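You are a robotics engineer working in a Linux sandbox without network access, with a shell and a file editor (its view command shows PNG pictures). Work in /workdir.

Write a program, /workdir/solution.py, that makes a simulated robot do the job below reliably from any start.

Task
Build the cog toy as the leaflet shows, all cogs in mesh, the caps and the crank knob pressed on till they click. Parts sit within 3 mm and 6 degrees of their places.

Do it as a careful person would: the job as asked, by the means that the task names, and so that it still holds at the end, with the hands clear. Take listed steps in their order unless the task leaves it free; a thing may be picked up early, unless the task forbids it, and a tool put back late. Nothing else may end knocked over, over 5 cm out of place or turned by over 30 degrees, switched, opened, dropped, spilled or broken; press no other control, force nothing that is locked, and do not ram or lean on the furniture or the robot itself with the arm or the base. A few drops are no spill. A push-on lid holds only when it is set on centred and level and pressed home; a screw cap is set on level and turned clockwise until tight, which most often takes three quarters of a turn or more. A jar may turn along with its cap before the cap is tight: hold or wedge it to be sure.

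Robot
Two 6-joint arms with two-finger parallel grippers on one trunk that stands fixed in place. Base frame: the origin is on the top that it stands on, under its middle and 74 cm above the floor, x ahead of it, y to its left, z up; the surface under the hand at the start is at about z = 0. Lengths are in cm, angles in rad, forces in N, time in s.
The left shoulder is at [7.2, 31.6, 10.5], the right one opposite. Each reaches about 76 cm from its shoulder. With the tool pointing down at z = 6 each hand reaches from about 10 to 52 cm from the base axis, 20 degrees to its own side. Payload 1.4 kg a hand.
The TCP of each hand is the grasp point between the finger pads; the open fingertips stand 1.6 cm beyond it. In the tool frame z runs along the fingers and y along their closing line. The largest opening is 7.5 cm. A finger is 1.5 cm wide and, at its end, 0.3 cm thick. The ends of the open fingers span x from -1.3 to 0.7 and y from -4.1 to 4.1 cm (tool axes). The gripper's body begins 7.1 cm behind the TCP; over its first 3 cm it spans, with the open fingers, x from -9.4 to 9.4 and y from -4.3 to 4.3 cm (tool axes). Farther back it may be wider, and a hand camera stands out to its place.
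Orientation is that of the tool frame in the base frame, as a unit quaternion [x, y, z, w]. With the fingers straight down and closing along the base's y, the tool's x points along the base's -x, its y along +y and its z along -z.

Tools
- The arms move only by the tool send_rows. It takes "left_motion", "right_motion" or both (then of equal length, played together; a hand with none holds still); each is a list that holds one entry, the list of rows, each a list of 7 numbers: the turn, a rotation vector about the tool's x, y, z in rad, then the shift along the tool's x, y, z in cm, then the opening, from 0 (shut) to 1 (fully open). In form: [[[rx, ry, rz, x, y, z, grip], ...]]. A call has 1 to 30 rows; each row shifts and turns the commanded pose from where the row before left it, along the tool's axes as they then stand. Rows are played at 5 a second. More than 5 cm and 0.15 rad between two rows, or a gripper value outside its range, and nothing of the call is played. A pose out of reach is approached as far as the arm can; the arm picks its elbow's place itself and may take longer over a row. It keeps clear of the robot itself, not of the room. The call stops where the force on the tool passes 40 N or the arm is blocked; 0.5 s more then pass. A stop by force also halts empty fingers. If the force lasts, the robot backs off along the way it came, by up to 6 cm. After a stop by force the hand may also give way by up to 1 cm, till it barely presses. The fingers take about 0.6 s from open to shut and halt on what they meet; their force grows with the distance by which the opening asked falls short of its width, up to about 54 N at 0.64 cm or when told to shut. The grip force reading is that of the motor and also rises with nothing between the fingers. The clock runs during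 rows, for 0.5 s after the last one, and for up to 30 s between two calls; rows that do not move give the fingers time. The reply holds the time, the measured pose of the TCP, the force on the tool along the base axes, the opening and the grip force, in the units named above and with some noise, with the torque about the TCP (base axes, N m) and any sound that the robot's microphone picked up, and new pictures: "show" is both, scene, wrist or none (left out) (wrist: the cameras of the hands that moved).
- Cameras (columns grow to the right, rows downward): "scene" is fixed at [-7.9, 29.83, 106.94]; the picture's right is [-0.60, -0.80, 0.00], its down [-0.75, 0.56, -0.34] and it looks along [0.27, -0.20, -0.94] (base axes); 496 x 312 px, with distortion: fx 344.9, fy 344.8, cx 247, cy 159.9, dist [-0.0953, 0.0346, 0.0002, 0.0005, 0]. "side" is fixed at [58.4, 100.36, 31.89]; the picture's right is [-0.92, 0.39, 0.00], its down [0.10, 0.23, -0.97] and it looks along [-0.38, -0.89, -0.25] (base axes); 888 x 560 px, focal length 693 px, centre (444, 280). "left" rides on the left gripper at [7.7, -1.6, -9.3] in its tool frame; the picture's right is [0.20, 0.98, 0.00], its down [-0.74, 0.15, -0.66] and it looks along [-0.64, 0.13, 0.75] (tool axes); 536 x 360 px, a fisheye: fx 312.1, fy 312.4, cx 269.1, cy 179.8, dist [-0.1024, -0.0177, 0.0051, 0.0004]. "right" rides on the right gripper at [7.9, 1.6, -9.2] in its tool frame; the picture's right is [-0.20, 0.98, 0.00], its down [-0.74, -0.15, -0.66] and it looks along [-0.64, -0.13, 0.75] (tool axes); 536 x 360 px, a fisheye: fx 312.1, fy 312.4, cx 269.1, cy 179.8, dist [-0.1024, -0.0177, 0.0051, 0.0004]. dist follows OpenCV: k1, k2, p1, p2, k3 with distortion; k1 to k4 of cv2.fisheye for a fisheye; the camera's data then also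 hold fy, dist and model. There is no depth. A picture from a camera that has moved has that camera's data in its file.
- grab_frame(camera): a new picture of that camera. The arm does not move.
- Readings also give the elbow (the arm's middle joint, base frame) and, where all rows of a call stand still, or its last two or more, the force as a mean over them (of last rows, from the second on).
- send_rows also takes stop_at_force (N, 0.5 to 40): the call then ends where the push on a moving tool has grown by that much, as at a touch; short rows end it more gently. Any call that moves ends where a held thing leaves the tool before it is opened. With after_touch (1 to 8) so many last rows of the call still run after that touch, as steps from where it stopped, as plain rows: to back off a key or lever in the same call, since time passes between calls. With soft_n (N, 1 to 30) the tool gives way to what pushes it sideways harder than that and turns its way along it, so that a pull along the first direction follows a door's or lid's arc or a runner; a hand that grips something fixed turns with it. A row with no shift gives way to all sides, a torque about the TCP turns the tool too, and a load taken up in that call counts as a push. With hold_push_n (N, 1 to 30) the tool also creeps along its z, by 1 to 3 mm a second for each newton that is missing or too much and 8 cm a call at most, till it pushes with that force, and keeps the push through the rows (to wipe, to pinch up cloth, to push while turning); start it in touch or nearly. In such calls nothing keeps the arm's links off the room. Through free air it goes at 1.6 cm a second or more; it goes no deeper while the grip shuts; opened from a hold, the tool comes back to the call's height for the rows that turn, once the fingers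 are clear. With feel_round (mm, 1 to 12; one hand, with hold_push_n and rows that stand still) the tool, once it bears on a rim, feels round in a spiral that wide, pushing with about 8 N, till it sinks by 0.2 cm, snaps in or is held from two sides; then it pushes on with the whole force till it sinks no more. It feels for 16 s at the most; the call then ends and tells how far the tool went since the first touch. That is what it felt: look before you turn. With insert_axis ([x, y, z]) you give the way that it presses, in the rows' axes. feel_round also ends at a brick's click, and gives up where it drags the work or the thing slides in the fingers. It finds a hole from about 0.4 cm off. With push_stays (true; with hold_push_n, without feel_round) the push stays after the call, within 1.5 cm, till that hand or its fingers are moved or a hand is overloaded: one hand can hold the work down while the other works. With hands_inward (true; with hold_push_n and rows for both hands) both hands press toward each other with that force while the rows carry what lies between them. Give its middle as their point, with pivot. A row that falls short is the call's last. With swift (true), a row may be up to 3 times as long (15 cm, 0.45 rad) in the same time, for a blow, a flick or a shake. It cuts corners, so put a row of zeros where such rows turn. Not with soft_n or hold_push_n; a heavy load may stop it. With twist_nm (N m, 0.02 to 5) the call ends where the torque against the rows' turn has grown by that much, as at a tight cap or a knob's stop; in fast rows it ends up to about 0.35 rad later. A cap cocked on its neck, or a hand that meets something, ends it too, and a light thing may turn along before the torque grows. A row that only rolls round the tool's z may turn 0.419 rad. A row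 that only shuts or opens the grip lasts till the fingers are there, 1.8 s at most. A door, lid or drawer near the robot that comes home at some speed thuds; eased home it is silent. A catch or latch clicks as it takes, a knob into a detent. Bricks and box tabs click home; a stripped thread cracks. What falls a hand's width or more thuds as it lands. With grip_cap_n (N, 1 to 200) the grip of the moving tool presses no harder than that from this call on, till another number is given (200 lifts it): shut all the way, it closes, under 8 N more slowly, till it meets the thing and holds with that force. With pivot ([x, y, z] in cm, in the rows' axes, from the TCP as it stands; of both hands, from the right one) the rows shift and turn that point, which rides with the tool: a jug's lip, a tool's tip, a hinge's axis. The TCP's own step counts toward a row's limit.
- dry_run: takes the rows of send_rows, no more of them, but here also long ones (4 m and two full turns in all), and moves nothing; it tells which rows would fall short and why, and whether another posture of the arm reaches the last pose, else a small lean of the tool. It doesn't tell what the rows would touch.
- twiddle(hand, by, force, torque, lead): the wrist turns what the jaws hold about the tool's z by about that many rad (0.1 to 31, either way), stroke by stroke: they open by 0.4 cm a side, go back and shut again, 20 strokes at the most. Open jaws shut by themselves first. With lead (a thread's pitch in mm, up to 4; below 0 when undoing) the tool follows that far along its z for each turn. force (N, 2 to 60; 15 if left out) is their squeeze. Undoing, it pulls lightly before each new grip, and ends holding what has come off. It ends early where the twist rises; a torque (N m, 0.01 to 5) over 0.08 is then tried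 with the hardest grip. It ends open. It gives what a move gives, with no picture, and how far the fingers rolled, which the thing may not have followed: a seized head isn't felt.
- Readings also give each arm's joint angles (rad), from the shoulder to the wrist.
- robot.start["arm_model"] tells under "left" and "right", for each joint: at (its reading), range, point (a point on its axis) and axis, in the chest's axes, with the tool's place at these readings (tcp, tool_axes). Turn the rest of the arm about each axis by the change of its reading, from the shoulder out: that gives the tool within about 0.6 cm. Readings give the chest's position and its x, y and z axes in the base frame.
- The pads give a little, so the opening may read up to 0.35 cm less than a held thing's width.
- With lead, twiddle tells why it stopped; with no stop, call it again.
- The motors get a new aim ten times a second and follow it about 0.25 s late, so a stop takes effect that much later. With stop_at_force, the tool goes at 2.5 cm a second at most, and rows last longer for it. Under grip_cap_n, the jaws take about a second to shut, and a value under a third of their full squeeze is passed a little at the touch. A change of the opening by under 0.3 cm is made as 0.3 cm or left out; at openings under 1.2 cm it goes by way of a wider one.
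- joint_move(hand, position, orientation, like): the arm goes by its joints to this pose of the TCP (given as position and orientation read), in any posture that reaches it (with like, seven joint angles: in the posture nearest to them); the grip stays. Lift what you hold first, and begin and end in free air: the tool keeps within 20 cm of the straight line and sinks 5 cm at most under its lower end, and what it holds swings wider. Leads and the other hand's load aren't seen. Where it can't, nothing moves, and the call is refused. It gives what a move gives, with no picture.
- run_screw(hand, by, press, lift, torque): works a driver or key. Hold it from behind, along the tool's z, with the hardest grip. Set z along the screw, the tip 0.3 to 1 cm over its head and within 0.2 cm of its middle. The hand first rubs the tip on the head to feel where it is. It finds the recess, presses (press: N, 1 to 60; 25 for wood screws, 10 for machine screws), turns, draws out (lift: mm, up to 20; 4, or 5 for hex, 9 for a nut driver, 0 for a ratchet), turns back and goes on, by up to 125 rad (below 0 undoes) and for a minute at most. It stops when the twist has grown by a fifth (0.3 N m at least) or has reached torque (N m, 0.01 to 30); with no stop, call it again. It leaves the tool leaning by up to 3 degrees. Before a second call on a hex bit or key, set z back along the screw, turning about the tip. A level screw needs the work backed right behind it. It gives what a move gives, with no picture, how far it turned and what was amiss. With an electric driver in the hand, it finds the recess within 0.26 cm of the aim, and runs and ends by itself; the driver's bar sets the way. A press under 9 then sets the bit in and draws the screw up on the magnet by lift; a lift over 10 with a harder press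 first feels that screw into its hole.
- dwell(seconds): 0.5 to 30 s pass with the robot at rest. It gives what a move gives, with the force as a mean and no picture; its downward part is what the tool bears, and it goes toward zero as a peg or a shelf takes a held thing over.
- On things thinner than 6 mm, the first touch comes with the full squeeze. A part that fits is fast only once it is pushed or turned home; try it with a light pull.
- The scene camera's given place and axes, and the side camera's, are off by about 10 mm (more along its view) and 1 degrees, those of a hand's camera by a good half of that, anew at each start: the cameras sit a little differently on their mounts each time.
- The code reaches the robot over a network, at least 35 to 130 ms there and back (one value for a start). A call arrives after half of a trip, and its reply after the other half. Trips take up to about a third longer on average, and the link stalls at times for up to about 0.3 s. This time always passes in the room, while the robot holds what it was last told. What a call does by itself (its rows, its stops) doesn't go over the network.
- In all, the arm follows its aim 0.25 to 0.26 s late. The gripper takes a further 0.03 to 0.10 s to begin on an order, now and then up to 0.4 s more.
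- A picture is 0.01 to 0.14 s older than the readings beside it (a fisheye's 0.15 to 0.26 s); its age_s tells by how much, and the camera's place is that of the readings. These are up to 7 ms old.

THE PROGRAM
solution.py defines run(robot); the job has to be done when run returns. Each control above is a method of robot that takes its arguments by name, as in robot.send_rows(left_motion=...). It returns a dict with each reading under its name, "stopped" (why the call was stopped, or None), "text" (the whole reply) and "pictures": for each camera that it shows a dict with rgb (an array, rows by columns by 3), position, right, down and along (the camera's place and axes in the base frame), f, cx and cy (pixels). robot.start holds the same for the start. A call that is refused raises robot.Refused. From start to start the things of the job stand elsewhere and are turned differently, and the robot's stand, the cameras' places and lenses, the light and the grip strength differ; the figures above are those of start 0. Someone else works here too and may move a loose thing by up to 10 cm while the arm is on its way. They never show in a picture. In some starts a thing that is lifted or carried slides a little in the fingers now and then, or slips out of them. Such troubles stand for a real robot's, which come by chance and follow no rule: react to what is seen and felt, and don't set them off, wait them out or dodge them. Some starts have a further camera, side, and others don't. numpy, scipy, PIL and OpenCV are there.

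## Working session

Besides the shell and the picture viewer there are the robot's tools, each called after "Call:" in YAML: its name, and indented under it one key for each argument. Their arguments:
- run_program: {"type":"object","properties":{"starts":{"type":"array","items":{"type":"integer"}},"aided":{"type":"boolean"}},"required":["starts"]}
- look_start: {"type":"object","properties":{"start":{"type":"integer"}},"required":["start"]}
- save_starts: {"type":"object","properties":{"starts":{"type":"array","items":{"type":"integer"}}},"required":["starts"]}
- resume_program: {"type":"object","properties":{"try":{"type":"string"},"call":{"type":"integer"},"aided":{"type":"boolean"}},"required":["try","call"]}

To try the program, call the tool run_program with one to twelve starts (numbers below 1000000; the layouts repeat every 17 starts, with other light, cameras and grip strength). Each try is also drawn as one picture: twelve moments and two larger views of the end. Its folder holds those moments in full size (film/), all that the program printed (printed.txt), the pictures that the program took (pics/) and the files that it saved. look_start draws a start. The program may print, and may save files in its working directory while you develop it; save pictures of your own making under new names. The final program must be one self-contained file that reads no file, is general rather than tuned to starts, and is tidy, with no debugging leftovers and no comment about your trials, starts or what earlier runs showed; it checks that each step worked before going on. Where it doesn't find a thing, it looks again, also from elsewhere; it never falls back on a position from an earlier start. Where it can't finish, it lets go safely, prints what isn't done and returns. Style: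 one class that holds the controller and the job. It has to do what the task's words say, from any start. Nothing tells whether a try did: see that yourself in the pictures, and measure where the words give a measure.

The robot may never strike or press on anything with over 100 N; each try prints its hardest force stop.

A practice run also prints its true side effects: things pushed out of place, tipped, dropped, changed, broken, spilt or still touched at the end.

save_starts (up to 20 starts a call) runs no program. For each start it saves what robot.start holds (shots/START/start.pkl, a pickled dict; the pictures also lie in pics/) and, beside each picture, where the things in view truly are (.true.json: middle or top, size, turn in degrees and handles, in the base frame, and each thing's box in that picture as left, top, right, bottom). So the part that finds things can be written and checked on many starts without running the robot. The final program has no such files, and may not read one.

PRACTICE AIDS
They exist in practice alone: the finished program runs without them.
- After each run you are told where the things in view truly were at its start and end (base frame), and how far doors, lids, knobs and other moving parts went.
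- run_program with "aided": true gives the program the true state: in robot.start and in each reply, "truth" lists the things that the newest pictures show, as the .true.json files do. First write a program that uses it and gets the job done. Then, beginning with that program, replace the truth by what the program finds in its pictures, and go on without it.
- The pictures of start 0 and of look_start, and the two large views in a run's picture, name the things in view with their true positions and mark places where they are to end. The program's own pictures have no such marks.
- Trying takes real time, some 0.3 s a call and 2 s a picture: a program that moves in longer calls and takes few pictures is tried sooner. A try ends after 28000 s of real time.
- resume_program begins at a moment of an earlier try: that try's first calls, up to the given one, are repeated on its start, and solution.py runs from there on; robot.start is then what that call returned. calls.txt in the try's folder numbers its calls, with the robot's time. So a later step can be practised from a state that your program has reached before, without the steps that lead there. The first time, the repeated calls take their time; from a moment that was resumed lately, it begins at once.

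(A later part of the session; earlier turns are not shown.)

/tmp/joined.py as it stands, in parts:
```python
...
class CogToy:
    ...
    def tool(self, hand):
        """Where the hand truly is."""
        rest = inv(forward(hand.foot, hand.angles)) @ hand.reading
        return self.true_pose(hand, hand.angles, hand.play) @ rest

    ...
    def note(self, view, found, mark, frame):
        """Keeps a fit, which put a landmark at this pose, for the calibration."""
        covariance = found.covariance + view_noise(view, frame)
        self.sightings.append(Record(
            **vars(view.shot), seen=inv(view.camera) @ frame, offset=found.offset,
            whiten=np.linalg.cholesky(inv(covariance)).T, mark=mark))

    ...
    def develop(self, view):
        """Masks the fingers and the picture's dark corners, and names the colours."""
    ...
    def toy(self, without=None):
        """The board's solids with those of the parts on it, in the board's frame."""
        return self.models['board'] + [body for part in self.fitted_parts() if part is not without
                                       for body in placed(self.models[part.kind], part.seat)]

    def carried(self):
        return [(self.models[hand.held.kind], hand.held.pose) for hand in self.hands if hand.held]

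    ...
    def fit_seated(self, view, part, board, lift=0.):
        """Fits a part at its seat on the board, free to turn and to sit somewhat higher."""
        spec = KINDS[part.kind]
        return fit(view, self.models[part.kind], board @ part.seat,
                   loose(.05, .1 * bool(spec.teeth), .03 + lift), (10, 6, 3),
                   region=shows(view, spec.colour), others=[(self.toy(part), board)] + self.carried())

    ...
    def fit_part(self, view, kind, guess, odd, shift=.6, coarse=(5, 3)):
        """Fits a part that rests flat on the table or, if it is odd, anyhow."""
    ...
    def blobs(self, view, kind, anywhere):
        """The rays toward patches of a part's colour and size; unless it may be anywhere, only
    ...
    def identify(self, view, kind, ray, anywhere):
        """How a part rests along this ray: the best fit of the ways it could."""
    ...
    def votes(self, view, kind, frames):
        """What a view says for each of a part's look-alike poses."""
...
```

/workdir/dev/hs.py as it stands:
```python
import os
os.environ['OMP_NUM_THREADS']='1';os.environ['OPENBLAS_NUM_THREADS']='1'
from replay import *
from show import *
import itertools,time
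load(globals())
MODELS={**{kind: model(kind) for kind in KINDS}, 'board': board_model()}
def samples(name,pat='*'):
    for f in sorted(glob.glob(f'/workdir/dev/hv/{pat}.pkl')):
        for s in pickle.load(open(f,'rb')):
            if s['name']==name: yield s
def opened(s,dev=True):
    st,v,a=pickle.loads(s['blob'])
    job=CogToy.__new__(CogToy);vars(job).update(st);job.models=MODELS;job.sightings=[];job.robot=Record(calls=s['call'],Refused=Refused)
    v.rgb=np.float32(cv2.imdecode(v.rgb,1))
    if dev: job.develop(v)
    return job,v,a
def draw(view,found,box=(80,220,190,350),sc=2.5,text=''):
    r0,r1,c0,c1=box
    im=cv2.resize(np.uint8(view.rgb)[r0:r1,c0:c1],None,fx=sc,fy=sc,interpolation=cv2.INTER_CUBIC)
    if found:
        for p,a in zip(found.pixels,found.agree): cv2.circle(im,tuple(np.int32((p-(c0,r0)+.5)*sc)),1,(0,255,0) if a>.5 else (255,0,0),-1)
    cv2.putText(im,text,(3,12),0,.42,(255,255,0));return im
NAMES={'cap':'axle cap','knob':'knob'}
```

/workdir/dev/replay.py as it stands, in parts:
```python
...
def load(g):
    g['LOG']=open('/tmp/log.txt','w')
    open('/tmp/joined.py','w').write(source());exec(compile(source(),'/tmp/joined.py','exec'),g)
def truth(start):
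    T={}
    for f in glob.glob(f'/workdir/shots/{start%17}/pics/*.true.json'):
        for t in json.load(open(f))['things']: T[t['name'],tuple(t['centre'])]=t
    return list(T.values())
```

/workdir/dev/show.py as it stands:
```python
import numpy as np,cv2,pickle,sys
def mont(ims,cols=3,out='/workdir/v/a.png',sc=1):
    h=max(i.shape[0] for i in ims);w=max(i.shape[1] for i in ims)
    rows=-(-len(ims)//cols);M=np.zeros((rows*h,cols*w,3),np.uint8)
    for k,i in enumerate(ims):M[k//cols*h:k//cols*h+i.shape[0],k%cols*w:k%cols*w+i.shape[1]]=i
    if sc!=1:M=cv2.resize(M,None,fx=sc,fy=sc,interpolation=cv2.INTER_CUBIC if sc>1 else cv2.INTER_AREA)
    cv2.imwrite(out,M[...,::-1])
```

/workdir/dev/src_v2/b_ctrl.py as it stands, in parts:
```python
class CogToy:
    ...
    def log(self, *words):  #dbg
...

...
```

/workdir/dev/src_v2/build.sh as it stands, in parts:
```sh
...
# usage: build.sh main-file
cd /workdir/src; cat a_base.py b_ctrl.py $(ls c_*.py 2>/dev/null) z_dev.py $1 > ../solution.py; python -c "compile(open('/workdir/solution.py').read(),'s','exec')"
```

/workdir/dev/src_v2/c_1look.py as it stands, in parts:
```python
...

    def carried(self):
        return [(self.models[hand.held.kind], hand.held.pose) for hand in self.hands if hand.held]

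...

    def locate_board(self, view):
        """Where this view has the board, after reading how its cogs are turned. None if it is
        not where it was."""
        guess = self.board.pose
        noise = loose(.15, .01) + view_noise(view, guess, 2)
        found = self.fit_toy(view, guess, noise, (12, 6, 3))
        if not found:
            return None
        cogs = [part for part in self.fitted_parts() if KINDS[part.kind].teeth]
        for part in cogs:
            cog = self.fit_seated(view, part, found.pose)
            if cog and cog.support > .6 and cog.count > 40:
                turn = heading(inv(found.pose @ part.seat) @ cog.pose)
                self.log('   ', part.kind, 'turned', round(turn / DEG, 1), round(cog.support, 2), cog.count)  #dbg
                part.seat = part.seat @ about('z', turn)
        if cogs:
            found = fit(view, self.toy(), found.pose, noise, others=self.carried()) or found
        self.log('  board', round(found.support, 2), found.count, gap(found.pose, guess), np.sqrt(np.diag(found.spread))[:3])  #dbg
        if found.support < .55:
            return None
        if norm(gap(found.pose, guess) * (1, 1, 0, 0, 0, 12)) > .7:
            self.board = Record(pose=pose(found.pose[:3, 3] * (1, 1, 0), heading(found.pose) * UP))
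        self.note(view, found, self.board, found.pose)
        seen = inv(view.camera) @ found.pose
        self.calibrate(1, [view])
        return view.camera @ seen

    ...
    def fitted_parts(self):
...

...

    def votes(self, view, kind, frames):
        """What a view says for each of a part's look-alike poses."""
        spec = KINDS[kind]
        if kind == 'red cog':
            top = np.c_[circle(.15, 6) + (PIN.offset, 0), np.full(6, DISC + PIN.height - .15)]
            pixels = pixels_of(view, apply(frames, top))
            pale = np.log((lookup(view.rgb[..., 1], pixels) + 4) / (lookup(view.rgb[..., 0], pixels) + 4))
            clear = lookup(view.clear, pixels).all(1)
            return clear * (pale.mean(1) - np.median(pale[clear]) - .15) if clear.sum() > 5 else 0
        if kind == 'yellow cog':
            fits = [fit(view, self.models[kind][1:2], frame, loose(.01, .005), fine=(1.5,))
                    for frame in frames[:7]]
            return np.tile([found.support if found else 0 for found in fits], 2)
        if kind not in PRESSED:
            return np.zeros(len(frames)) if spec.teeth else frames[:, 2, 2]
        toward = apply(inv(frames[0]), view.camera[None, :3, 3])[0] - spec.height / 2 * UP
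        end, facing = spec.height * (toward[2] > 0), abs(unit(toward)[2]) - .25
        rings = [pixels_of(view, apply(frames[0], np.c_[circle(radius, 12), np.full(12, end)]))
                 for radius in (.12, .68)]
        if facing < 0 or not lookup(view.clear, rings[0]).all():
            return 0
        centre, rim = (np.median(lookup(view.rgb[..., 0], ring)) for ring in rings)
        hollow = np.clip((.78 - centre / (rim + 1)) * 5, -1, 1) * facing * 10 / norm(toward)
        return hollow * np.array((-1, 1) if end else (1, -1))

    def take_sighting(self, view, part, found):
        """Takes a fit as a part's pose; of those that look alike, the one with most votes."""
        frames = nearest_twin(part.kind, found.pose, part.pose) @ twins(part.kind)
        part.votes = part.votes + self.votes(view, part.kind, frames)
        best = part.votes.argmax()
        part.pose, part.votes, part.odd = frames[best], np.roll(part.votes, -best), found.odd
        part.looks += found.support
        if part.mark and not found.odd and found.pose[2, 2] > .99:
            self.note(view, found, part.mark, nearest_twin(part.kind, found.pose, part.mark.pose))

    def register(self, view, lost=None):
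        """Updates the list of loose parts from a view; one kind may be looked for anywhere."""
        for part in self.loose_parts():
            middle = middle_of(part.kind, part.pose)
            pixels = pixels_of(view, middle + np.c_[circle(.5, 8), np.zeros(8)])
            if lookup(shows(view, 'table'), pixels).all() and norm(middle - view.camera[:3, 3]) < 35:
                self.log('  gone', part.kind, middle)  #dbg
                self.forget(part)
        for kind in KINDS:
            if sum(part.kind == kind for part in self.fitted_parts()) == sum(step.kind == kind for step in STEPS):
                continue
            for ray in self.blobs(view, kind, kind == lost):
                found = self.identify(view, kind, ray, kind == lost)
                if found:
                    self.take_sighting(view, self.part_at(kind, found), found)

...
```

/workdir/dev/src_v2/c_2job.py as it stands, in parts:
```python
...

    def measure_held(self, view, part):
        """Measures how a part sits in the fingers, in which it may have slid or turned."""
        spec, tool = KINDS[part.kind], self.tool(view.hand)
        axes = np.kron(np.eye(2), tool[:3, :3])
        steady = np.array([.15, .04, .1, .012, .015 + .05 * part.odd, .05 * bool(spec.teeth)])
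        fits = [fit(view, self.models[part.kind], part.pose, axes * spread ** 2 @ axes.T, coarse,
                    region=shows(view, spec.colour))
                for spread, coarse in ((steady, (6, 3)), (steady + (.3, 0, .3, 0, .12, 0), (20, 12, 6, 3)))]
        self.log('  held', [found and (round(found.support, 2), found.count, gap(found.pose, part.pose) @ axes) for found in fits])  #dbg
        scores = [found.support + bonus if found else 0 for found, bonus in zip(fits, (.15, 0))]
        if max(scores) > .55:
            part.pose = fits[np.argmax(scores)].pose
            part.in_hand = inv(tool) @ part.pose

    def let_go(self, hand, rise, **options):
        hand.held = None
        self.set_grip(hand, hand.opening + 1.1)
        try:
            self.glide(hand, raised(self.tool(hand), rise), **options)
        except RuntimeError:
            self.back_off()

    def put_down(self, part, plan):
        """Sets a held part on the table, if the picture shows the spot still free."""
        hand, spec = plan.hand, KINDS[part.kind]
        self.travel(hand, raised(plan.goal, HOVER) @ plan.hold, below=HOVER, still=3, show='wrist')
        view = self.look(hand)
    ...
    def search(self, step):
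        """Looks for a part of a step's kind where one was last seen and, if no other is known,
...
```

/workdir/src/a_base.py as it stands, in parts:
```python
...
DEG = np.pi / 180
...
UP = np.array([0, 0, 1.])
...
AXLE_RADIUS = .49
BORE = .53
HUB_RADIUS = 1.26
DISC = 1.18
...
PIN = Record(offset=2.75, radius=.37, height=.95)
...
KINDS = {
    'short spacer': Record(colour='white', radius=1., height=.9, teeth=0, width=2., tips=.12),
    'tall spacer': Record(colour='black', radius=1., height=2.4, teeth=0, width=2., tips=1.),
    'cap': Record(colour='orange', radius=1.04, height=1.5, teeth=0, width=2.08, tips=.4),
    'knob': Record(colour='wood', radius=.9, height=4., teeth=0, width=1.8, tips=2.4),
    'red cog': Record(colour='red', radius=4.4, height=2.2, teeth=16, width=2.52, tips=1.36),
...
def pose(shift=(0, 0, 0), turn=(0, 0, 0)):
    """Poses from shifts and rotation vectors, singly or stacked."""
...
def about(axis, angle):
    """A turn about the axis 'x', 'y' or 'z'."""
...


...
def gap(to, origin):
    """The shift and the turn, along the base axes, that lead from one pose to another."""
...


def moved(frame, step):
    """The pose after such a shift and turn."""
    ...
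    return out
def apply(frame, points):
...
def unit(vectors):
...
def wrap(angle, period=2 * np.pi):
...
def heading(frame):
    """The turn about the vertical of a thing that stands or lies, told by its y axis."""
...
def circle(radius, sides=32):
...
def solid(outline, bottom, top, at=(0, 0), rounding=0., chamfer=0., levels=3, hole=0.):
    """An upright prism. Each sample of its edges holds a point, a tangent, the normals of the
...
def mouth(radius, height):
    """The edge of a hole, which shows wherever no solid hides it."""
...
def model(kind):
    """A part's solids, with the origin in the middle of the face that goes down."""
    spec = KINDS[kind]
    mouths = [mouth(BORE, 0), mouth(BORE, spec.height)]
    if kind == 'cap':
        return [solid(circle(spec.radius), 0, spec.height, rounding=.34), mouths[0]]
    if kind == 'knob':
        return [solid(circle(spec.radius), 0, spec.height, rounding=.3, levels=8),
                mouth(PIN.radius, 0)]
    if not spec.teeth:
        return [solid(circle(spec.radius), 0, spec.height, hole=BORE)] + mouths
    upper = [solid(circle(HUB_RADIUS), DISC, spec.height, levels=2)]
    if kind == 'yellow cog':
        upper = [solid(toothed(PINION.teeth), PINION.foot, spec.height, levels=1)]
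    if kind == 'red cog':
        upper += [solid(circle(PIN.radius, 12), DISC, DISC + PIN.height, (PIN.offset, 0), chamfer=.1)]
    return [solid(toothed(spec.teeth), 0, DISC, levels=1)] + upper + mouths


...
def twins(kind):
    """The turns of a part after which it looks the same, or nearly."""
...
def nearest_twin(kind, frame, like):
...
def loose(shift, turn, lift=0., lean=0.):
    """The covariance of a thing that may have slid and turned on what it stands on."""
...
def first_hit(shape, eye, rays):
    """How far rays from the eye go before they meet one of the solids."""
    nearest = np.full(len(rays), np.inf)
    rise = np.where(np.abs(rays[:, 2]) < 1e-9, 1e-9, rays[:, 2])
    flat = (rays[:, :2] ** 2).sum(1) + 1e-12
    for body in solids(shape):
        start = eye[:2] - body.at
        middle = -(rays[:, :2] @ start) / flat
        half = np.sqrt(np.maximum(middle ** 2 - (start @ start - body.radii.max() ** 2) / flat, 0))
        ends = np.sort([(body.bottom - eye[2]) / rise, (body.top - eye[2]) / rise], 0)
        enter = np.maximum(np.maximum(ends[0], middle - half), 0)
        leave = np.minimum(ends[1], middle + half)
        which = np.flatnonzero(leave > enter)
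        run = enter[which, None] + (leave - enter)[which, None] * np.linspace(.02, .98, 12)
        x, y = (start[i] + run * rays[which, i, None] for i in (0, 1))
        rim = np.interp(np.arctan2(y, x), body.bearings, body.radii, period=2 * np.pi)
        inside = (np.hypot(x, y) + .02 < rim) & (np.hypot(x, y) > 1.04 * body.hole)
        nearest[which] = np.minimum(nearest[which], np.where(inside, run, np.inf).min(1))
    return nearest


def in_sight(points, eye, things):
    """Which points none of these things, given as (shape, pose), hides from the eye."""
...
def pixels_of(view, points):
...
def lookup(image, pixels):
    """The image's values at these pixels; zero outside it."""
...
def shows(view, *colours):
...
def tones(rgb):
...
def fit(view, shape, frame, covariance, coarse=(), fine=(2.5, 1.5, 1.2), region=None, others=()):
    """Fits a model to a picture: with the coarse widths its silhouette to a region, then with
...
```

View /workdir/v/a.png

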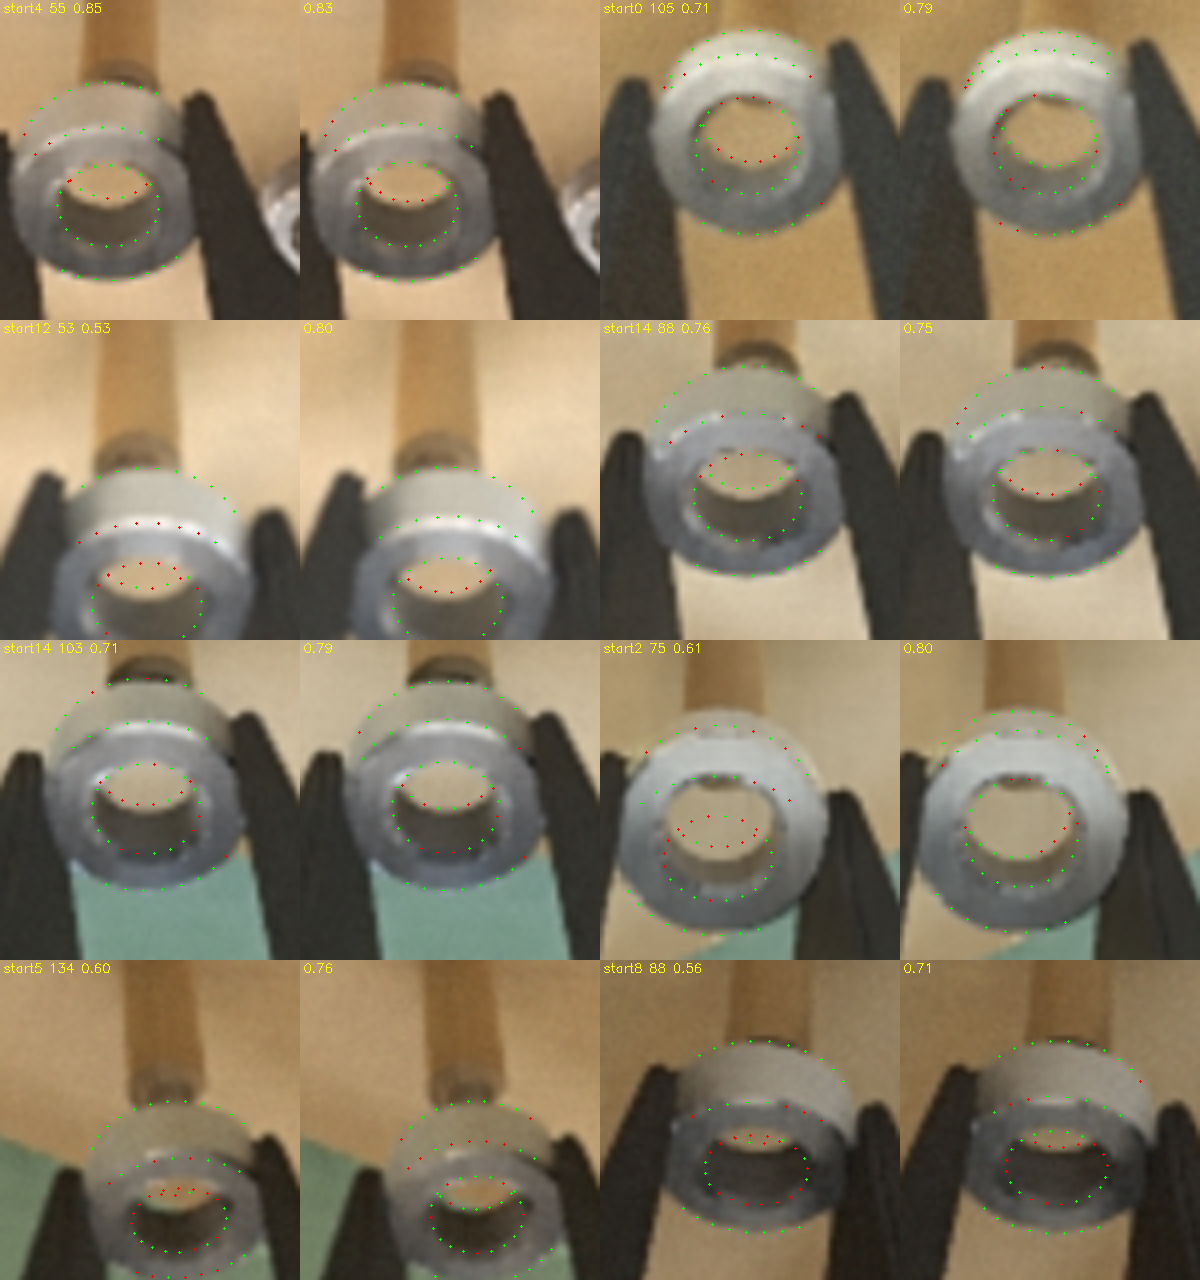

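```bash
cd /workdir/dev; cat > t_h3.py <<'EOF'
from hs import *
D=[]
for s in samples('measure_held'):
    if s['run']=='014_start14' and s['call']>104 or s['run']=='014_start2' and s['call']>70 or s['run']=='014_start5' and 130<s['call']<160: continue
    job,view,(part,)=opened(s,False)
    if part.kind=='short spacer':
        job.develop(view);view.labels=None;D.append((view,part.pose,np.kron(np.eye(2),job.tool(view.hand)[:3,:3])))
L=[]
for s in samples('measure_loose'):
    job,view,(part,)=opened(s,False)
    if part.kind=='short spacer' and not part.odd:
        job.develop(view);f=job.fit_part(view,part.kind,part.pose,False,.4,(14,10,6,3))
        if f and f.support>.55: view.labels=None;L.append((view,f.pose))
print(len(D),len(L))
def shape(rb,lo,hi,ch,R=1.): return [solid(circle(R),0,.9,hole=rb+.03,chamfer=ch),mouth(rb,lo),mouth(rb,.9-hi)]
def ev(sh):
    steady=np.array([.15,.08,.1,.012,.015,0]);free=steady+(.1,0,.1,0,.1,0)
    F=[fit(v,sh,p,a*steady**2@a.T,(),(4,2.5,1.5,1.2)) for v,p,a in D]
    G=[fit(v,sh,f.pose,a*free**2@a.T,(),(2.5,1.5,1.2)) for (v,p,a),f in zip(D,F)]
    g=np.array([gap(f.pose,p)@a for (v,p,a),f in zip(D,F)]);g2=np.array([gap(f.pose,p)@a for (v,p,a),f in zip(D,G)])
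    H=[fit(v,sh,p,loose(.2,0,.1),(),(2.5,1.5,1.2)) for v,p in L]
    return np.percentile([f.support for f in F],[10,50]),g[:,[0,2]].mean(0),g[:,:3].std(0),'tilt',np.array([g2[:,4].mean(),g2[:,4].std()])/DEG,'loose',np.percentile([f.support for f in H],[10,50]),round(np.mean([f.pose[2,3] for f in H]),2)
for a in[(.53,0,0,0),(.53,.07,.07,0),(.53,.1,.1,0),(.55,.1,.05,0),(.56,.05,.05,0),(.53,.13,.05,0),(.55,.1,.1,0),(.55,.1,.05,.06),(.53,.1,.1,.06),(.58,.05,0,0)]: print(a,*ev(shape(*a)))
EOF
python t_h3.py
```

```text
63 63
(0.53, 0, 0, 0) [0.6  0.72] [-0.03  0.02] [0.08 0.07 0.06] tilt [-3.8   2.42] loose [0.69 0.76] 0.25
(0.53, 0.07, 0.07, 0) [0.68 0.8 ] [-0.02 -0.02] [0.08 0.08 0.06] tilt [-1.85  2.44] loose [0.71 0.8 ] 0.29
(0.53, 0.1, 0.1, 0) [0.75 0.85] [-0.02 -0.03] [0.08 0.08 0.06] tilt [-0.51  2.07] loose [0.72 0.81] 0.3
(0.55, 0.1, 0.05, 0) [0.74 0.82] [-0.05  0.03] [0.08 0.08 0.06] tilt [-1.04  1.82] loose [0.73 0.81] 0.22
(0.56, 0.05, 0.05, 0) [0.65 0.75] [-0.06  0.04] [0.08 0.08 0.06] tilt [-1.46  2.25] loose [0.69 0.79] 0.21
(0.53, 0.13, 0.05, 0) [0.77 0.86] [-0.03 -0.  ] [0.08 0.08 0.06] tilt [-1.5   1.71] loose [0.75 0.81] 0.28
(0.55, 0.1, 0.1, 0) [0.79 0.86] [-0.05  0.02] [0.09 0.08 0.07] tilt [0.3  1.77] loose [0.7  0.79] 0.23
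(0.55, 0.1, 0.05, 0.06) [0.71 0.8 ] [ 0.   -0.07] [0.08 0.07 0.05] tilt [-1.32  0.5 ] loose [0.56 0.63] 0.3
(0.53, 0.1, 0.1, 0.06) [0.79 0.86] [ 0.02 -0.11] [0.09 0.08 0.06] tilt [-1.46  0.52] loose [0.59 0.66] 0.35
(0.58, 0.05, 0, 0) [0.63 0.72] [-0.03 -0.01] [0.07 0.07 0.04] tilt [-0.86  1.99] loose [0.61 0.7 ] 0.22
```

```bash
cd /workdir/src; cat > /workdir/dev/ed.py <<'EOF'
import re,os
os.chdir('/workdir/src')
A,B,L,J='a_base.py','b_ctrl.py','c_1look.py','c_2job.py'
def sub(f,a,b,n=1):
    s=open(f).read();assert s.count(a)>=1,(f,a);assert n==0 or s.count(a)==n,(f,a,s.count(a));open(f,'w').write(s.replace(a,b))
def method(f,name,new):
    "replaces a def (with its decorator) by new text"
    s=open(f).read()
    m=re.search(r'^( *)(@staticmethod\n *)?def '+name+r'\(',s,re.M);assert m,name
    ind=len(m.group(1));rest=s[m.end():]
    e=re.search(r'\n\n+(?= {0,%d}\S)'%ind,rest)
    end=m.end()+e.start()+1 if e else len(s)
    open(f,'w').write(s[:m.start()]+new.lstrip('\n')+s[end:] if new.strip() else s[:m.start()]+s[end:].lstrip('\n'))
EOF
cd /workdir/dev; python - <<'EOF'
from ed import *
sub(A,"    mouths = [mouth(BORE, 0), mouth(BORE, spec.height)]\n","    chamfer = .11 * ('spacer' in kind)\n    mouths = [mouth(BORE, chamfer), mouth(BORE, spec.height - chamfer)]\n")
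sub(A,"BORE = .53","BORE = .535")
sub(A,"> 1.04 * body.hole","> 1.06 * body.hole")
method(J,'measure_held','''
    def measure_held(self, view, part):
        """Measures how a part sits in the fingers. That it has slid or turned there is believed
        only if this fits clearly better."""
        spec, tool = KINDS[part.kind], self.tool(view.hand)
        axes, centre = np.kron(np.eye(2), tool[:3, :3]), pose(spec.height / 2 * UP)
        steady = np.array([.15, .07, .1, .012, .015 + .05 * part.odd, .05 * bool(spec.teeth)])
        slid = [moved(part.pose @ centre, axes @ (x, 0, z, 0, turn, 0)) @ inv(centre)
                for x, z in ((0, 0), (.35, 0), (-.35, 0), (0, .35), (0, .7), (0, -.35))
                for turn in (0, .25, -.25)]
        starts = [(tool @ part.gripped, 0, ()), (part.pose, 0, ()), (part.pose, 0, (6, 3)),
                  (part.pose, 3, (20, 12, 6, 3))] + [(frame, 1, ()) for frame in slid]
        best, region = Record(score=.45, pose=part.pose), shows(view, spec.colour)
        for frame, slack, coarse in starts:
            spread = steady + np.array([.1, 0, .1, 0, .05, 0]) * slack
            found = fit(view, self.models[part.kind], frame, axes * spread ** 2 @ axes.T, coarse,
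                        (4, 2.5, 1.5, 1.2), region)
            if found:
                change = gap(found.pose @ centre, tool @ part.gripped @ centre) * (1, 1, 1, 2, 2, 1)
                found.score = found.support - (.08 + 3 / found.count) * bool(slack) - .06 * norm(change)
                found.slack = slack  #dbg
                best = found if found.score > best.score else best
        self.log('  held', round(best.score, 2), getattr(best, 'slack', None), getattr(best, 'count', 0), gap(best.pose, part.pose) @ axes)  #dbg
        part.pose, part.in_hand = best.pose, inv(tool) @ best.pose
        return best  #dbg
''')
EOF
cat > t_h4.py <<'EOF'
from hs import *
import collections
R=collections.defaultdict(list);rng=np.random.default_rng(0);last=None
for s in samples('measure_held'):
    job,view,(part,)=opened(s,False)
    key=(s['run'],part.kind,len(job.fitted_parts()),round(float(part.looks),3))
    if key==last: continue
    last=key;job.develop(view);tool=job.tool(view.hand);axes=np.kron(np.eye(2),tool[:3,:3])
    part.gripped=part.in_hand;p0=part.pose;t=time.time();b=job.measure_held(view,part);t=time.time()-t
    g=gap(b.pose,p0)@axes
    if getattr(b,'slack',9): print(s['run'][4:],s['call'],part.kind,round(b.score,2),getattr(b,'slack',9),g)
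    good=b.pose;c=pose(KINDS[part.kind].height/2*UP);E=[]
    for d in([0,0,-.5,0,0,0],[.4,0,0,0,0,0],[0,0,-.2,0,.2,0],[-.2,0,-.3,0,-.2,0]):
        part.pose=moved(good@c,axes@d)@inv(c);part.gripped=part.in_hand=inv(tool)@part.pose
        e=gap(job.measure_held(view,part).pose,good);E.append([norm(e[:2]),abs(e[2]),norm(e[3:5])])
    R[part.kind].append([b.score,*g[:3],t,*np.ravel(E)])
for k,v in R.items():
    v=np.array(v);print(k,len(v),'score',np.percentile(v[:,0],[0,10,50]),'mean',v[:,1:4].mean(0),'sd',v[:,1:4].std(0),'t',round(v[:,4].mean(),2),'\n    recover med',np.median(v[:,5:],0),'\n    90%',np.percentile(v[:,5:],90,axis=0))
EOF
python t_h4.py
```

```text
start12 350 knob 0.72 3 [-0.15  0.16  0.07 -0.01 -0.02 -0.  ]
start7 91 short spacer 0.77 1 [ 0.06 -0.01 -0.19  0.    0.03 -0.  ]
short spacer 61 score [0.71 0.77 0.86] mean [-0.03  0.01 -0.02] sd [0.09 0.08 0.06] t 0.05 
    recover med [0.13 0.16 0.01 0.06 0.07 0.01 0.05 0.06 0.02 0.04 0.07 0.01] 
    90% [0.21 0.29 0.04 0.13 0.18 0.06 0.14 0.16 0.06 0.13 0.14 0.05]
tall spacer 14 score [0.78 0.83 0.88] mean [ 0.    0.02 -0.01] sd [0.08 0.06 0.04] t 0.05 
    recover med [0.11 0.12 0.   0.05 0.05 0.   0.05 0.03 0.   0.04 0.04 0.  ] 
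    90% [0.18 0.21 0.01 0.07 0.07 0.   0.13 0.08 0.13 0.07 0.09 0.01]
green cog 14 score [0.75 0.76 0.78] mean [-0.02 -0.06 -0.03] sd [0.11 0.06 0.04] t 0.07 
    recover med [0.08 0.13 0.01 0.02 0.04 0.01 0.03 0.02 0.01 0.02 0.02 0.01] 
    90% [0.12 0.17 0.01 0.05 0.06 0.01 0.06 0.06 0.02 0.05 0.07 0.02]
yellow cog 14 score [0.75 0.76 0.81] mean [-0.04  0.01 -0.01] sd [0.06 0.06 0.05] t 0.08 
    recover med [0.04 0.06 0.   0.01 0.01 0.   0.01 0.01 0.   0.01 0.01 0.  ] 
    90% [0.06 0.09 0.   0.03 0.03 0.   0.02 0.02 0.   0.03 0.02 0.01]
blue cog 16 score [0.68 0.73 0.77] mean [ 0.01  0.02 -0.02] sd [0.05 0.08 0.07] t 0.07 
    recover med [0.05 0.1  0.01 0.02 0.02 0.   0.01 0.02 0.01 0.01 0.01 0.  ] 
    90% [0.08 0.14 0.01 0.03 0.05 0.01 0.03 0.04 0.01 0.03 0.05 0.01]
purple cog 13 score [0.7  0.74 0.76] mean [-0.06 -0.02 -0.05] sd [0.11 0.08 0.06] t 0.07 
    recover med [0.06 0.11 0.01 0.02 0.02 0.   0.02 0.03 0.01 0.02 0.02 0.01] 
    90% [0.14 0.16 0.01 0.04 0.06 0.01 0.04 0.07 0.02 0.03 0.07 0.02]
red cog 13 score [0.68 0.7  0.75] mean [-0.03  0.01 -0.01] sd [0.07 0.08 0.02] t 0.08 
    recover med [0.04 0.05 0.   0.01 0.01 0.   0.   0.   0.   0.01 0.01 0.  ] 
    90% [0.06 0.08 0.01 0.02 0.02 0.   0.01 0.01 0.   0.02 0.02 0.  ]
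cap 63 score [0.76 0.87 0.94] mean [-0.03 -0.    0.03] sd [0.07 0.08 0.05] t 0.04 
    recover med [0.18 0.24 0.   0.03 0.04 0.   0.19 0.12 0.2  0.04 0.14 0.19] 
    90% [0.25 0.34 0.02 0.1  0.12 0.04 0.27 0.16 0.2  0.15 0.26 0.2 ]
knob 25 score [0.72 0.78 0.92] mean [-0.01  0.    0.03] sd [0.13 0.08 0.06] t 0.05 
    recover med [0.18 0.16 0.01 0.02 0.03 0.01 0.08 0.05 0.04 0.11 0.13 0.04] 
    90% [0.46 0.4  0.05 0.22 0.07 0.09 0.29 0.19 0.19 0.26 0.54 0.2 ]
```

```bash
cd /workdir/dev; python - <<'EOF'
from ed import *
sub(L,'''            top = np.c_[circle(.15, 6) + (PIN.offset, 0), np.full(6, DISC + PIN.height - .15)]
            pixels = pixels_of(view, apply(frames, top))
            pale = np.log((lookup(view.rgb[..., 1], pixels) + 4) / (lookup(view.rgb[..., 0], pixels) + 4))
            clear = lookup(view.clear, pixels).all(1)
            return clear * (pale.mean(1) - np.median(pale[clear]) - .15) if clear.sum() > 5 else 0
''','''            pins = apply(frames, np.c_[circle(.12, 5) + (PIN.offset, 0), np.full(5, DISC + .5)])
            pixels = pixels_of(view, pins)
            pale = -lookup(tones(view.rgb)[..., 0], pixels).mean(1)
            things = [(self.toy(part), self.board.pose)] + self.carried(part)
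            clear = (lookup(view.clear, pixels) & in_sight(
                pins.reshape(-1, 3), view.camera[:3, 3], things).reshape(-1, 5)).all(1)
            if clear.sum() < 6 or unit(toward)[2] < .5:
                return 0
            return clear * (4 * (pale - np.median(pale[clear])) - .8).clip(-.3, 1) * (15 / norm(toward)) ** 2
''')
sub(L,'''    def votes(self, view, kind, frames):
        """What a view says for each of a part's look-alike poses."""
        spec = KINDS[kind]
''','''    def votes(self, view, part, frames):
        """What a view says for each of a part's look-alike poses: where the red cog has its pin,
        how the yellow one's pinion is turned, at which end a cap or the knob is hollow."""
        kind, spec = part.kind, KINDS[part.kind]
        toward = apply(inv(frames[0]), view.camera[None, :3, 3])[0] - spec.height / 2 * UP
''')
sub(L,'''        toward = apply(inv(frames[0]), view.camera[None, :3, 3])[0] - spec.height / 2 * UP
        end, facing''','''        end, facing''')
sub(L,'''    def carried(self):
        return [(self.models[hand.held.kind], hand.held.pose) for hand in self.hands if hand.held]''','''    def carried(self, without=None):
        return [(self.models[hand.held.kind], hand.held.pose) for hand in self.hands
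                if hand.held and hand.held is not without]''')
method(L,'take_sighting','''
    def best_twin(self, view, part, frame):
        """The turn from a part's pose to the look-alike that has most votes after this view."""
        part.votes = part.votes + self.votes(view, part, frame @ twins(part.kind))
        best = part.votes.argmax()
        part.votes = np.roll(part.votes, -best)
        return twins(part.kind)[best]

    def take_sighting(self, view, part, found):
        frame = nearest_twin(part.kind, found.pose, part.pose)
        part.pose, part.odd = frame @ self.best_twin(view, part, frame), found.odd
        part.looks += found.support
        if part.mark and not found.odd and found.pose[2, 2] > .99:
            self.note(view, found, part.mark, nearest_twin(part.kind, found.pose, part.mark.pose))
''')
sub(L,'''                part.seat = part.seat @ about('z', turn)
''','''                part.seat = part.seat @ about('z', turn) @ self.best_twin(view, part, cog.pose)
''')
EOF
cat > t_pin.py <<'EOF'
from hs import *
import collections
out=collections.defaultdict(list)
for f in sorted(glob.glob('/workdir/dev/hv/*.pkl')):
  for s in pickle.load(open(f,'rb')):
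    tr=[t for t in s['truth'] or [] if 'red cog' in t['name']]
    if s['name']=='register' and s['call']<46:
        tr=[t for t in truth(int(s['run'].split('start')[1])) if 'red cog' in t['name']]
    if not tr or (s['run']=='014_start1' and s['call']>415) or (s['run']=='014_start14' and s['call']>105): continue
    job,view,a=opened(s,False);ps=[p for p in job.parts if p.kind=='red cog'];frame=None
    part=ps[0] if ps else Record(kind='red cog')
    if s['name']=='register' and s['call']<46:
        job.develop(view)
        for ray in job.blobs(view,'red cog',False):
            fo=job.identify(view,'red cog',ray,False);frame=fo and fo.pose
    elif ps and s['name']=='locate_board' and part.seat is not None and s['result'] is not None:
        job.develop(view);fo=job.fit_seated(view,part,s['result']);frame=fo.pose if fo and fo.support>.6 and fo.count>40 else None
    elif s['name'] in('measure_loose','measure_held') and a[0].kind=='red cog':
        job.develop(view);part=a[0];fo=job.fit_part(view,'red cog',part.pose,False,.4,(14,10,6,3));frame=fo.pose if fo and fo.support>.6 else None
    if frame is None: continue
    frames=frame@twins('red cog');k=np.abs(wrap(heading(frames)-tr[0]['yaw']*DEG)).argmin()
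    v=job.votes(view,part,frames)+np.zeros(16);v=np.roll(v,-k)
    out[s['run'],s['name']].append((v[0],v[1:].max()))
for k,v in out.items(): print(k[0][4:],k[1],' '.join(f'{a:.1f}/{b:.1f}' for a,b in v).replace('0.','.').replace('-.0','.0'))
EOF
python t_pin.py
```

```text
Traceback (most recent call last):
  File "/workdir/dev/t_pin.py", line 14, in <module>
    for ray in job.blobs(view,'red cog',False):
               ~~~~~~~~~^^^^^^^^^^^^^^^^^^^^^^
  File "/tmp/joined.py", line 1179, in blobs
    and height_at(self.furniture, spot) < .5 and (alone or anywhere)):
                  ^^^^^^^^^^^^^^
AttributeError: 'CogToy' object has no attribute 'furniture'. Did you mean: 'map_furniture'?
```

```bash
cd /workdir/dev; sed -i 's/    if dev: job.develop(v)/    job.furniture=job.map_furniture()\n    if dev: job.develop(v)/' hs.py; python t_pin.py | cut -c1-150
```

```text
Traceback (most recent call last):
  File "/workdir/dev/t_pin.py", line 10, in <module>
    job,view,a=opened(s,False);ps=[p for p in job.parts if p.kind=='red cog'];frame=None
               ~~~~~~^^^^^^^^^
  File "/workdir/dev/hs.py", line 16, in opened
    job.furniture=job.map_furniture()
                  ~~~~~~~~~~~~~~~~~^^
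  File "/tmp/joined.py", line 744, in map_furniture
    if self.table is not None:
       ^^^^^^^^^^
AttributeError: 'CogToy' object has no attribute 'table'
```

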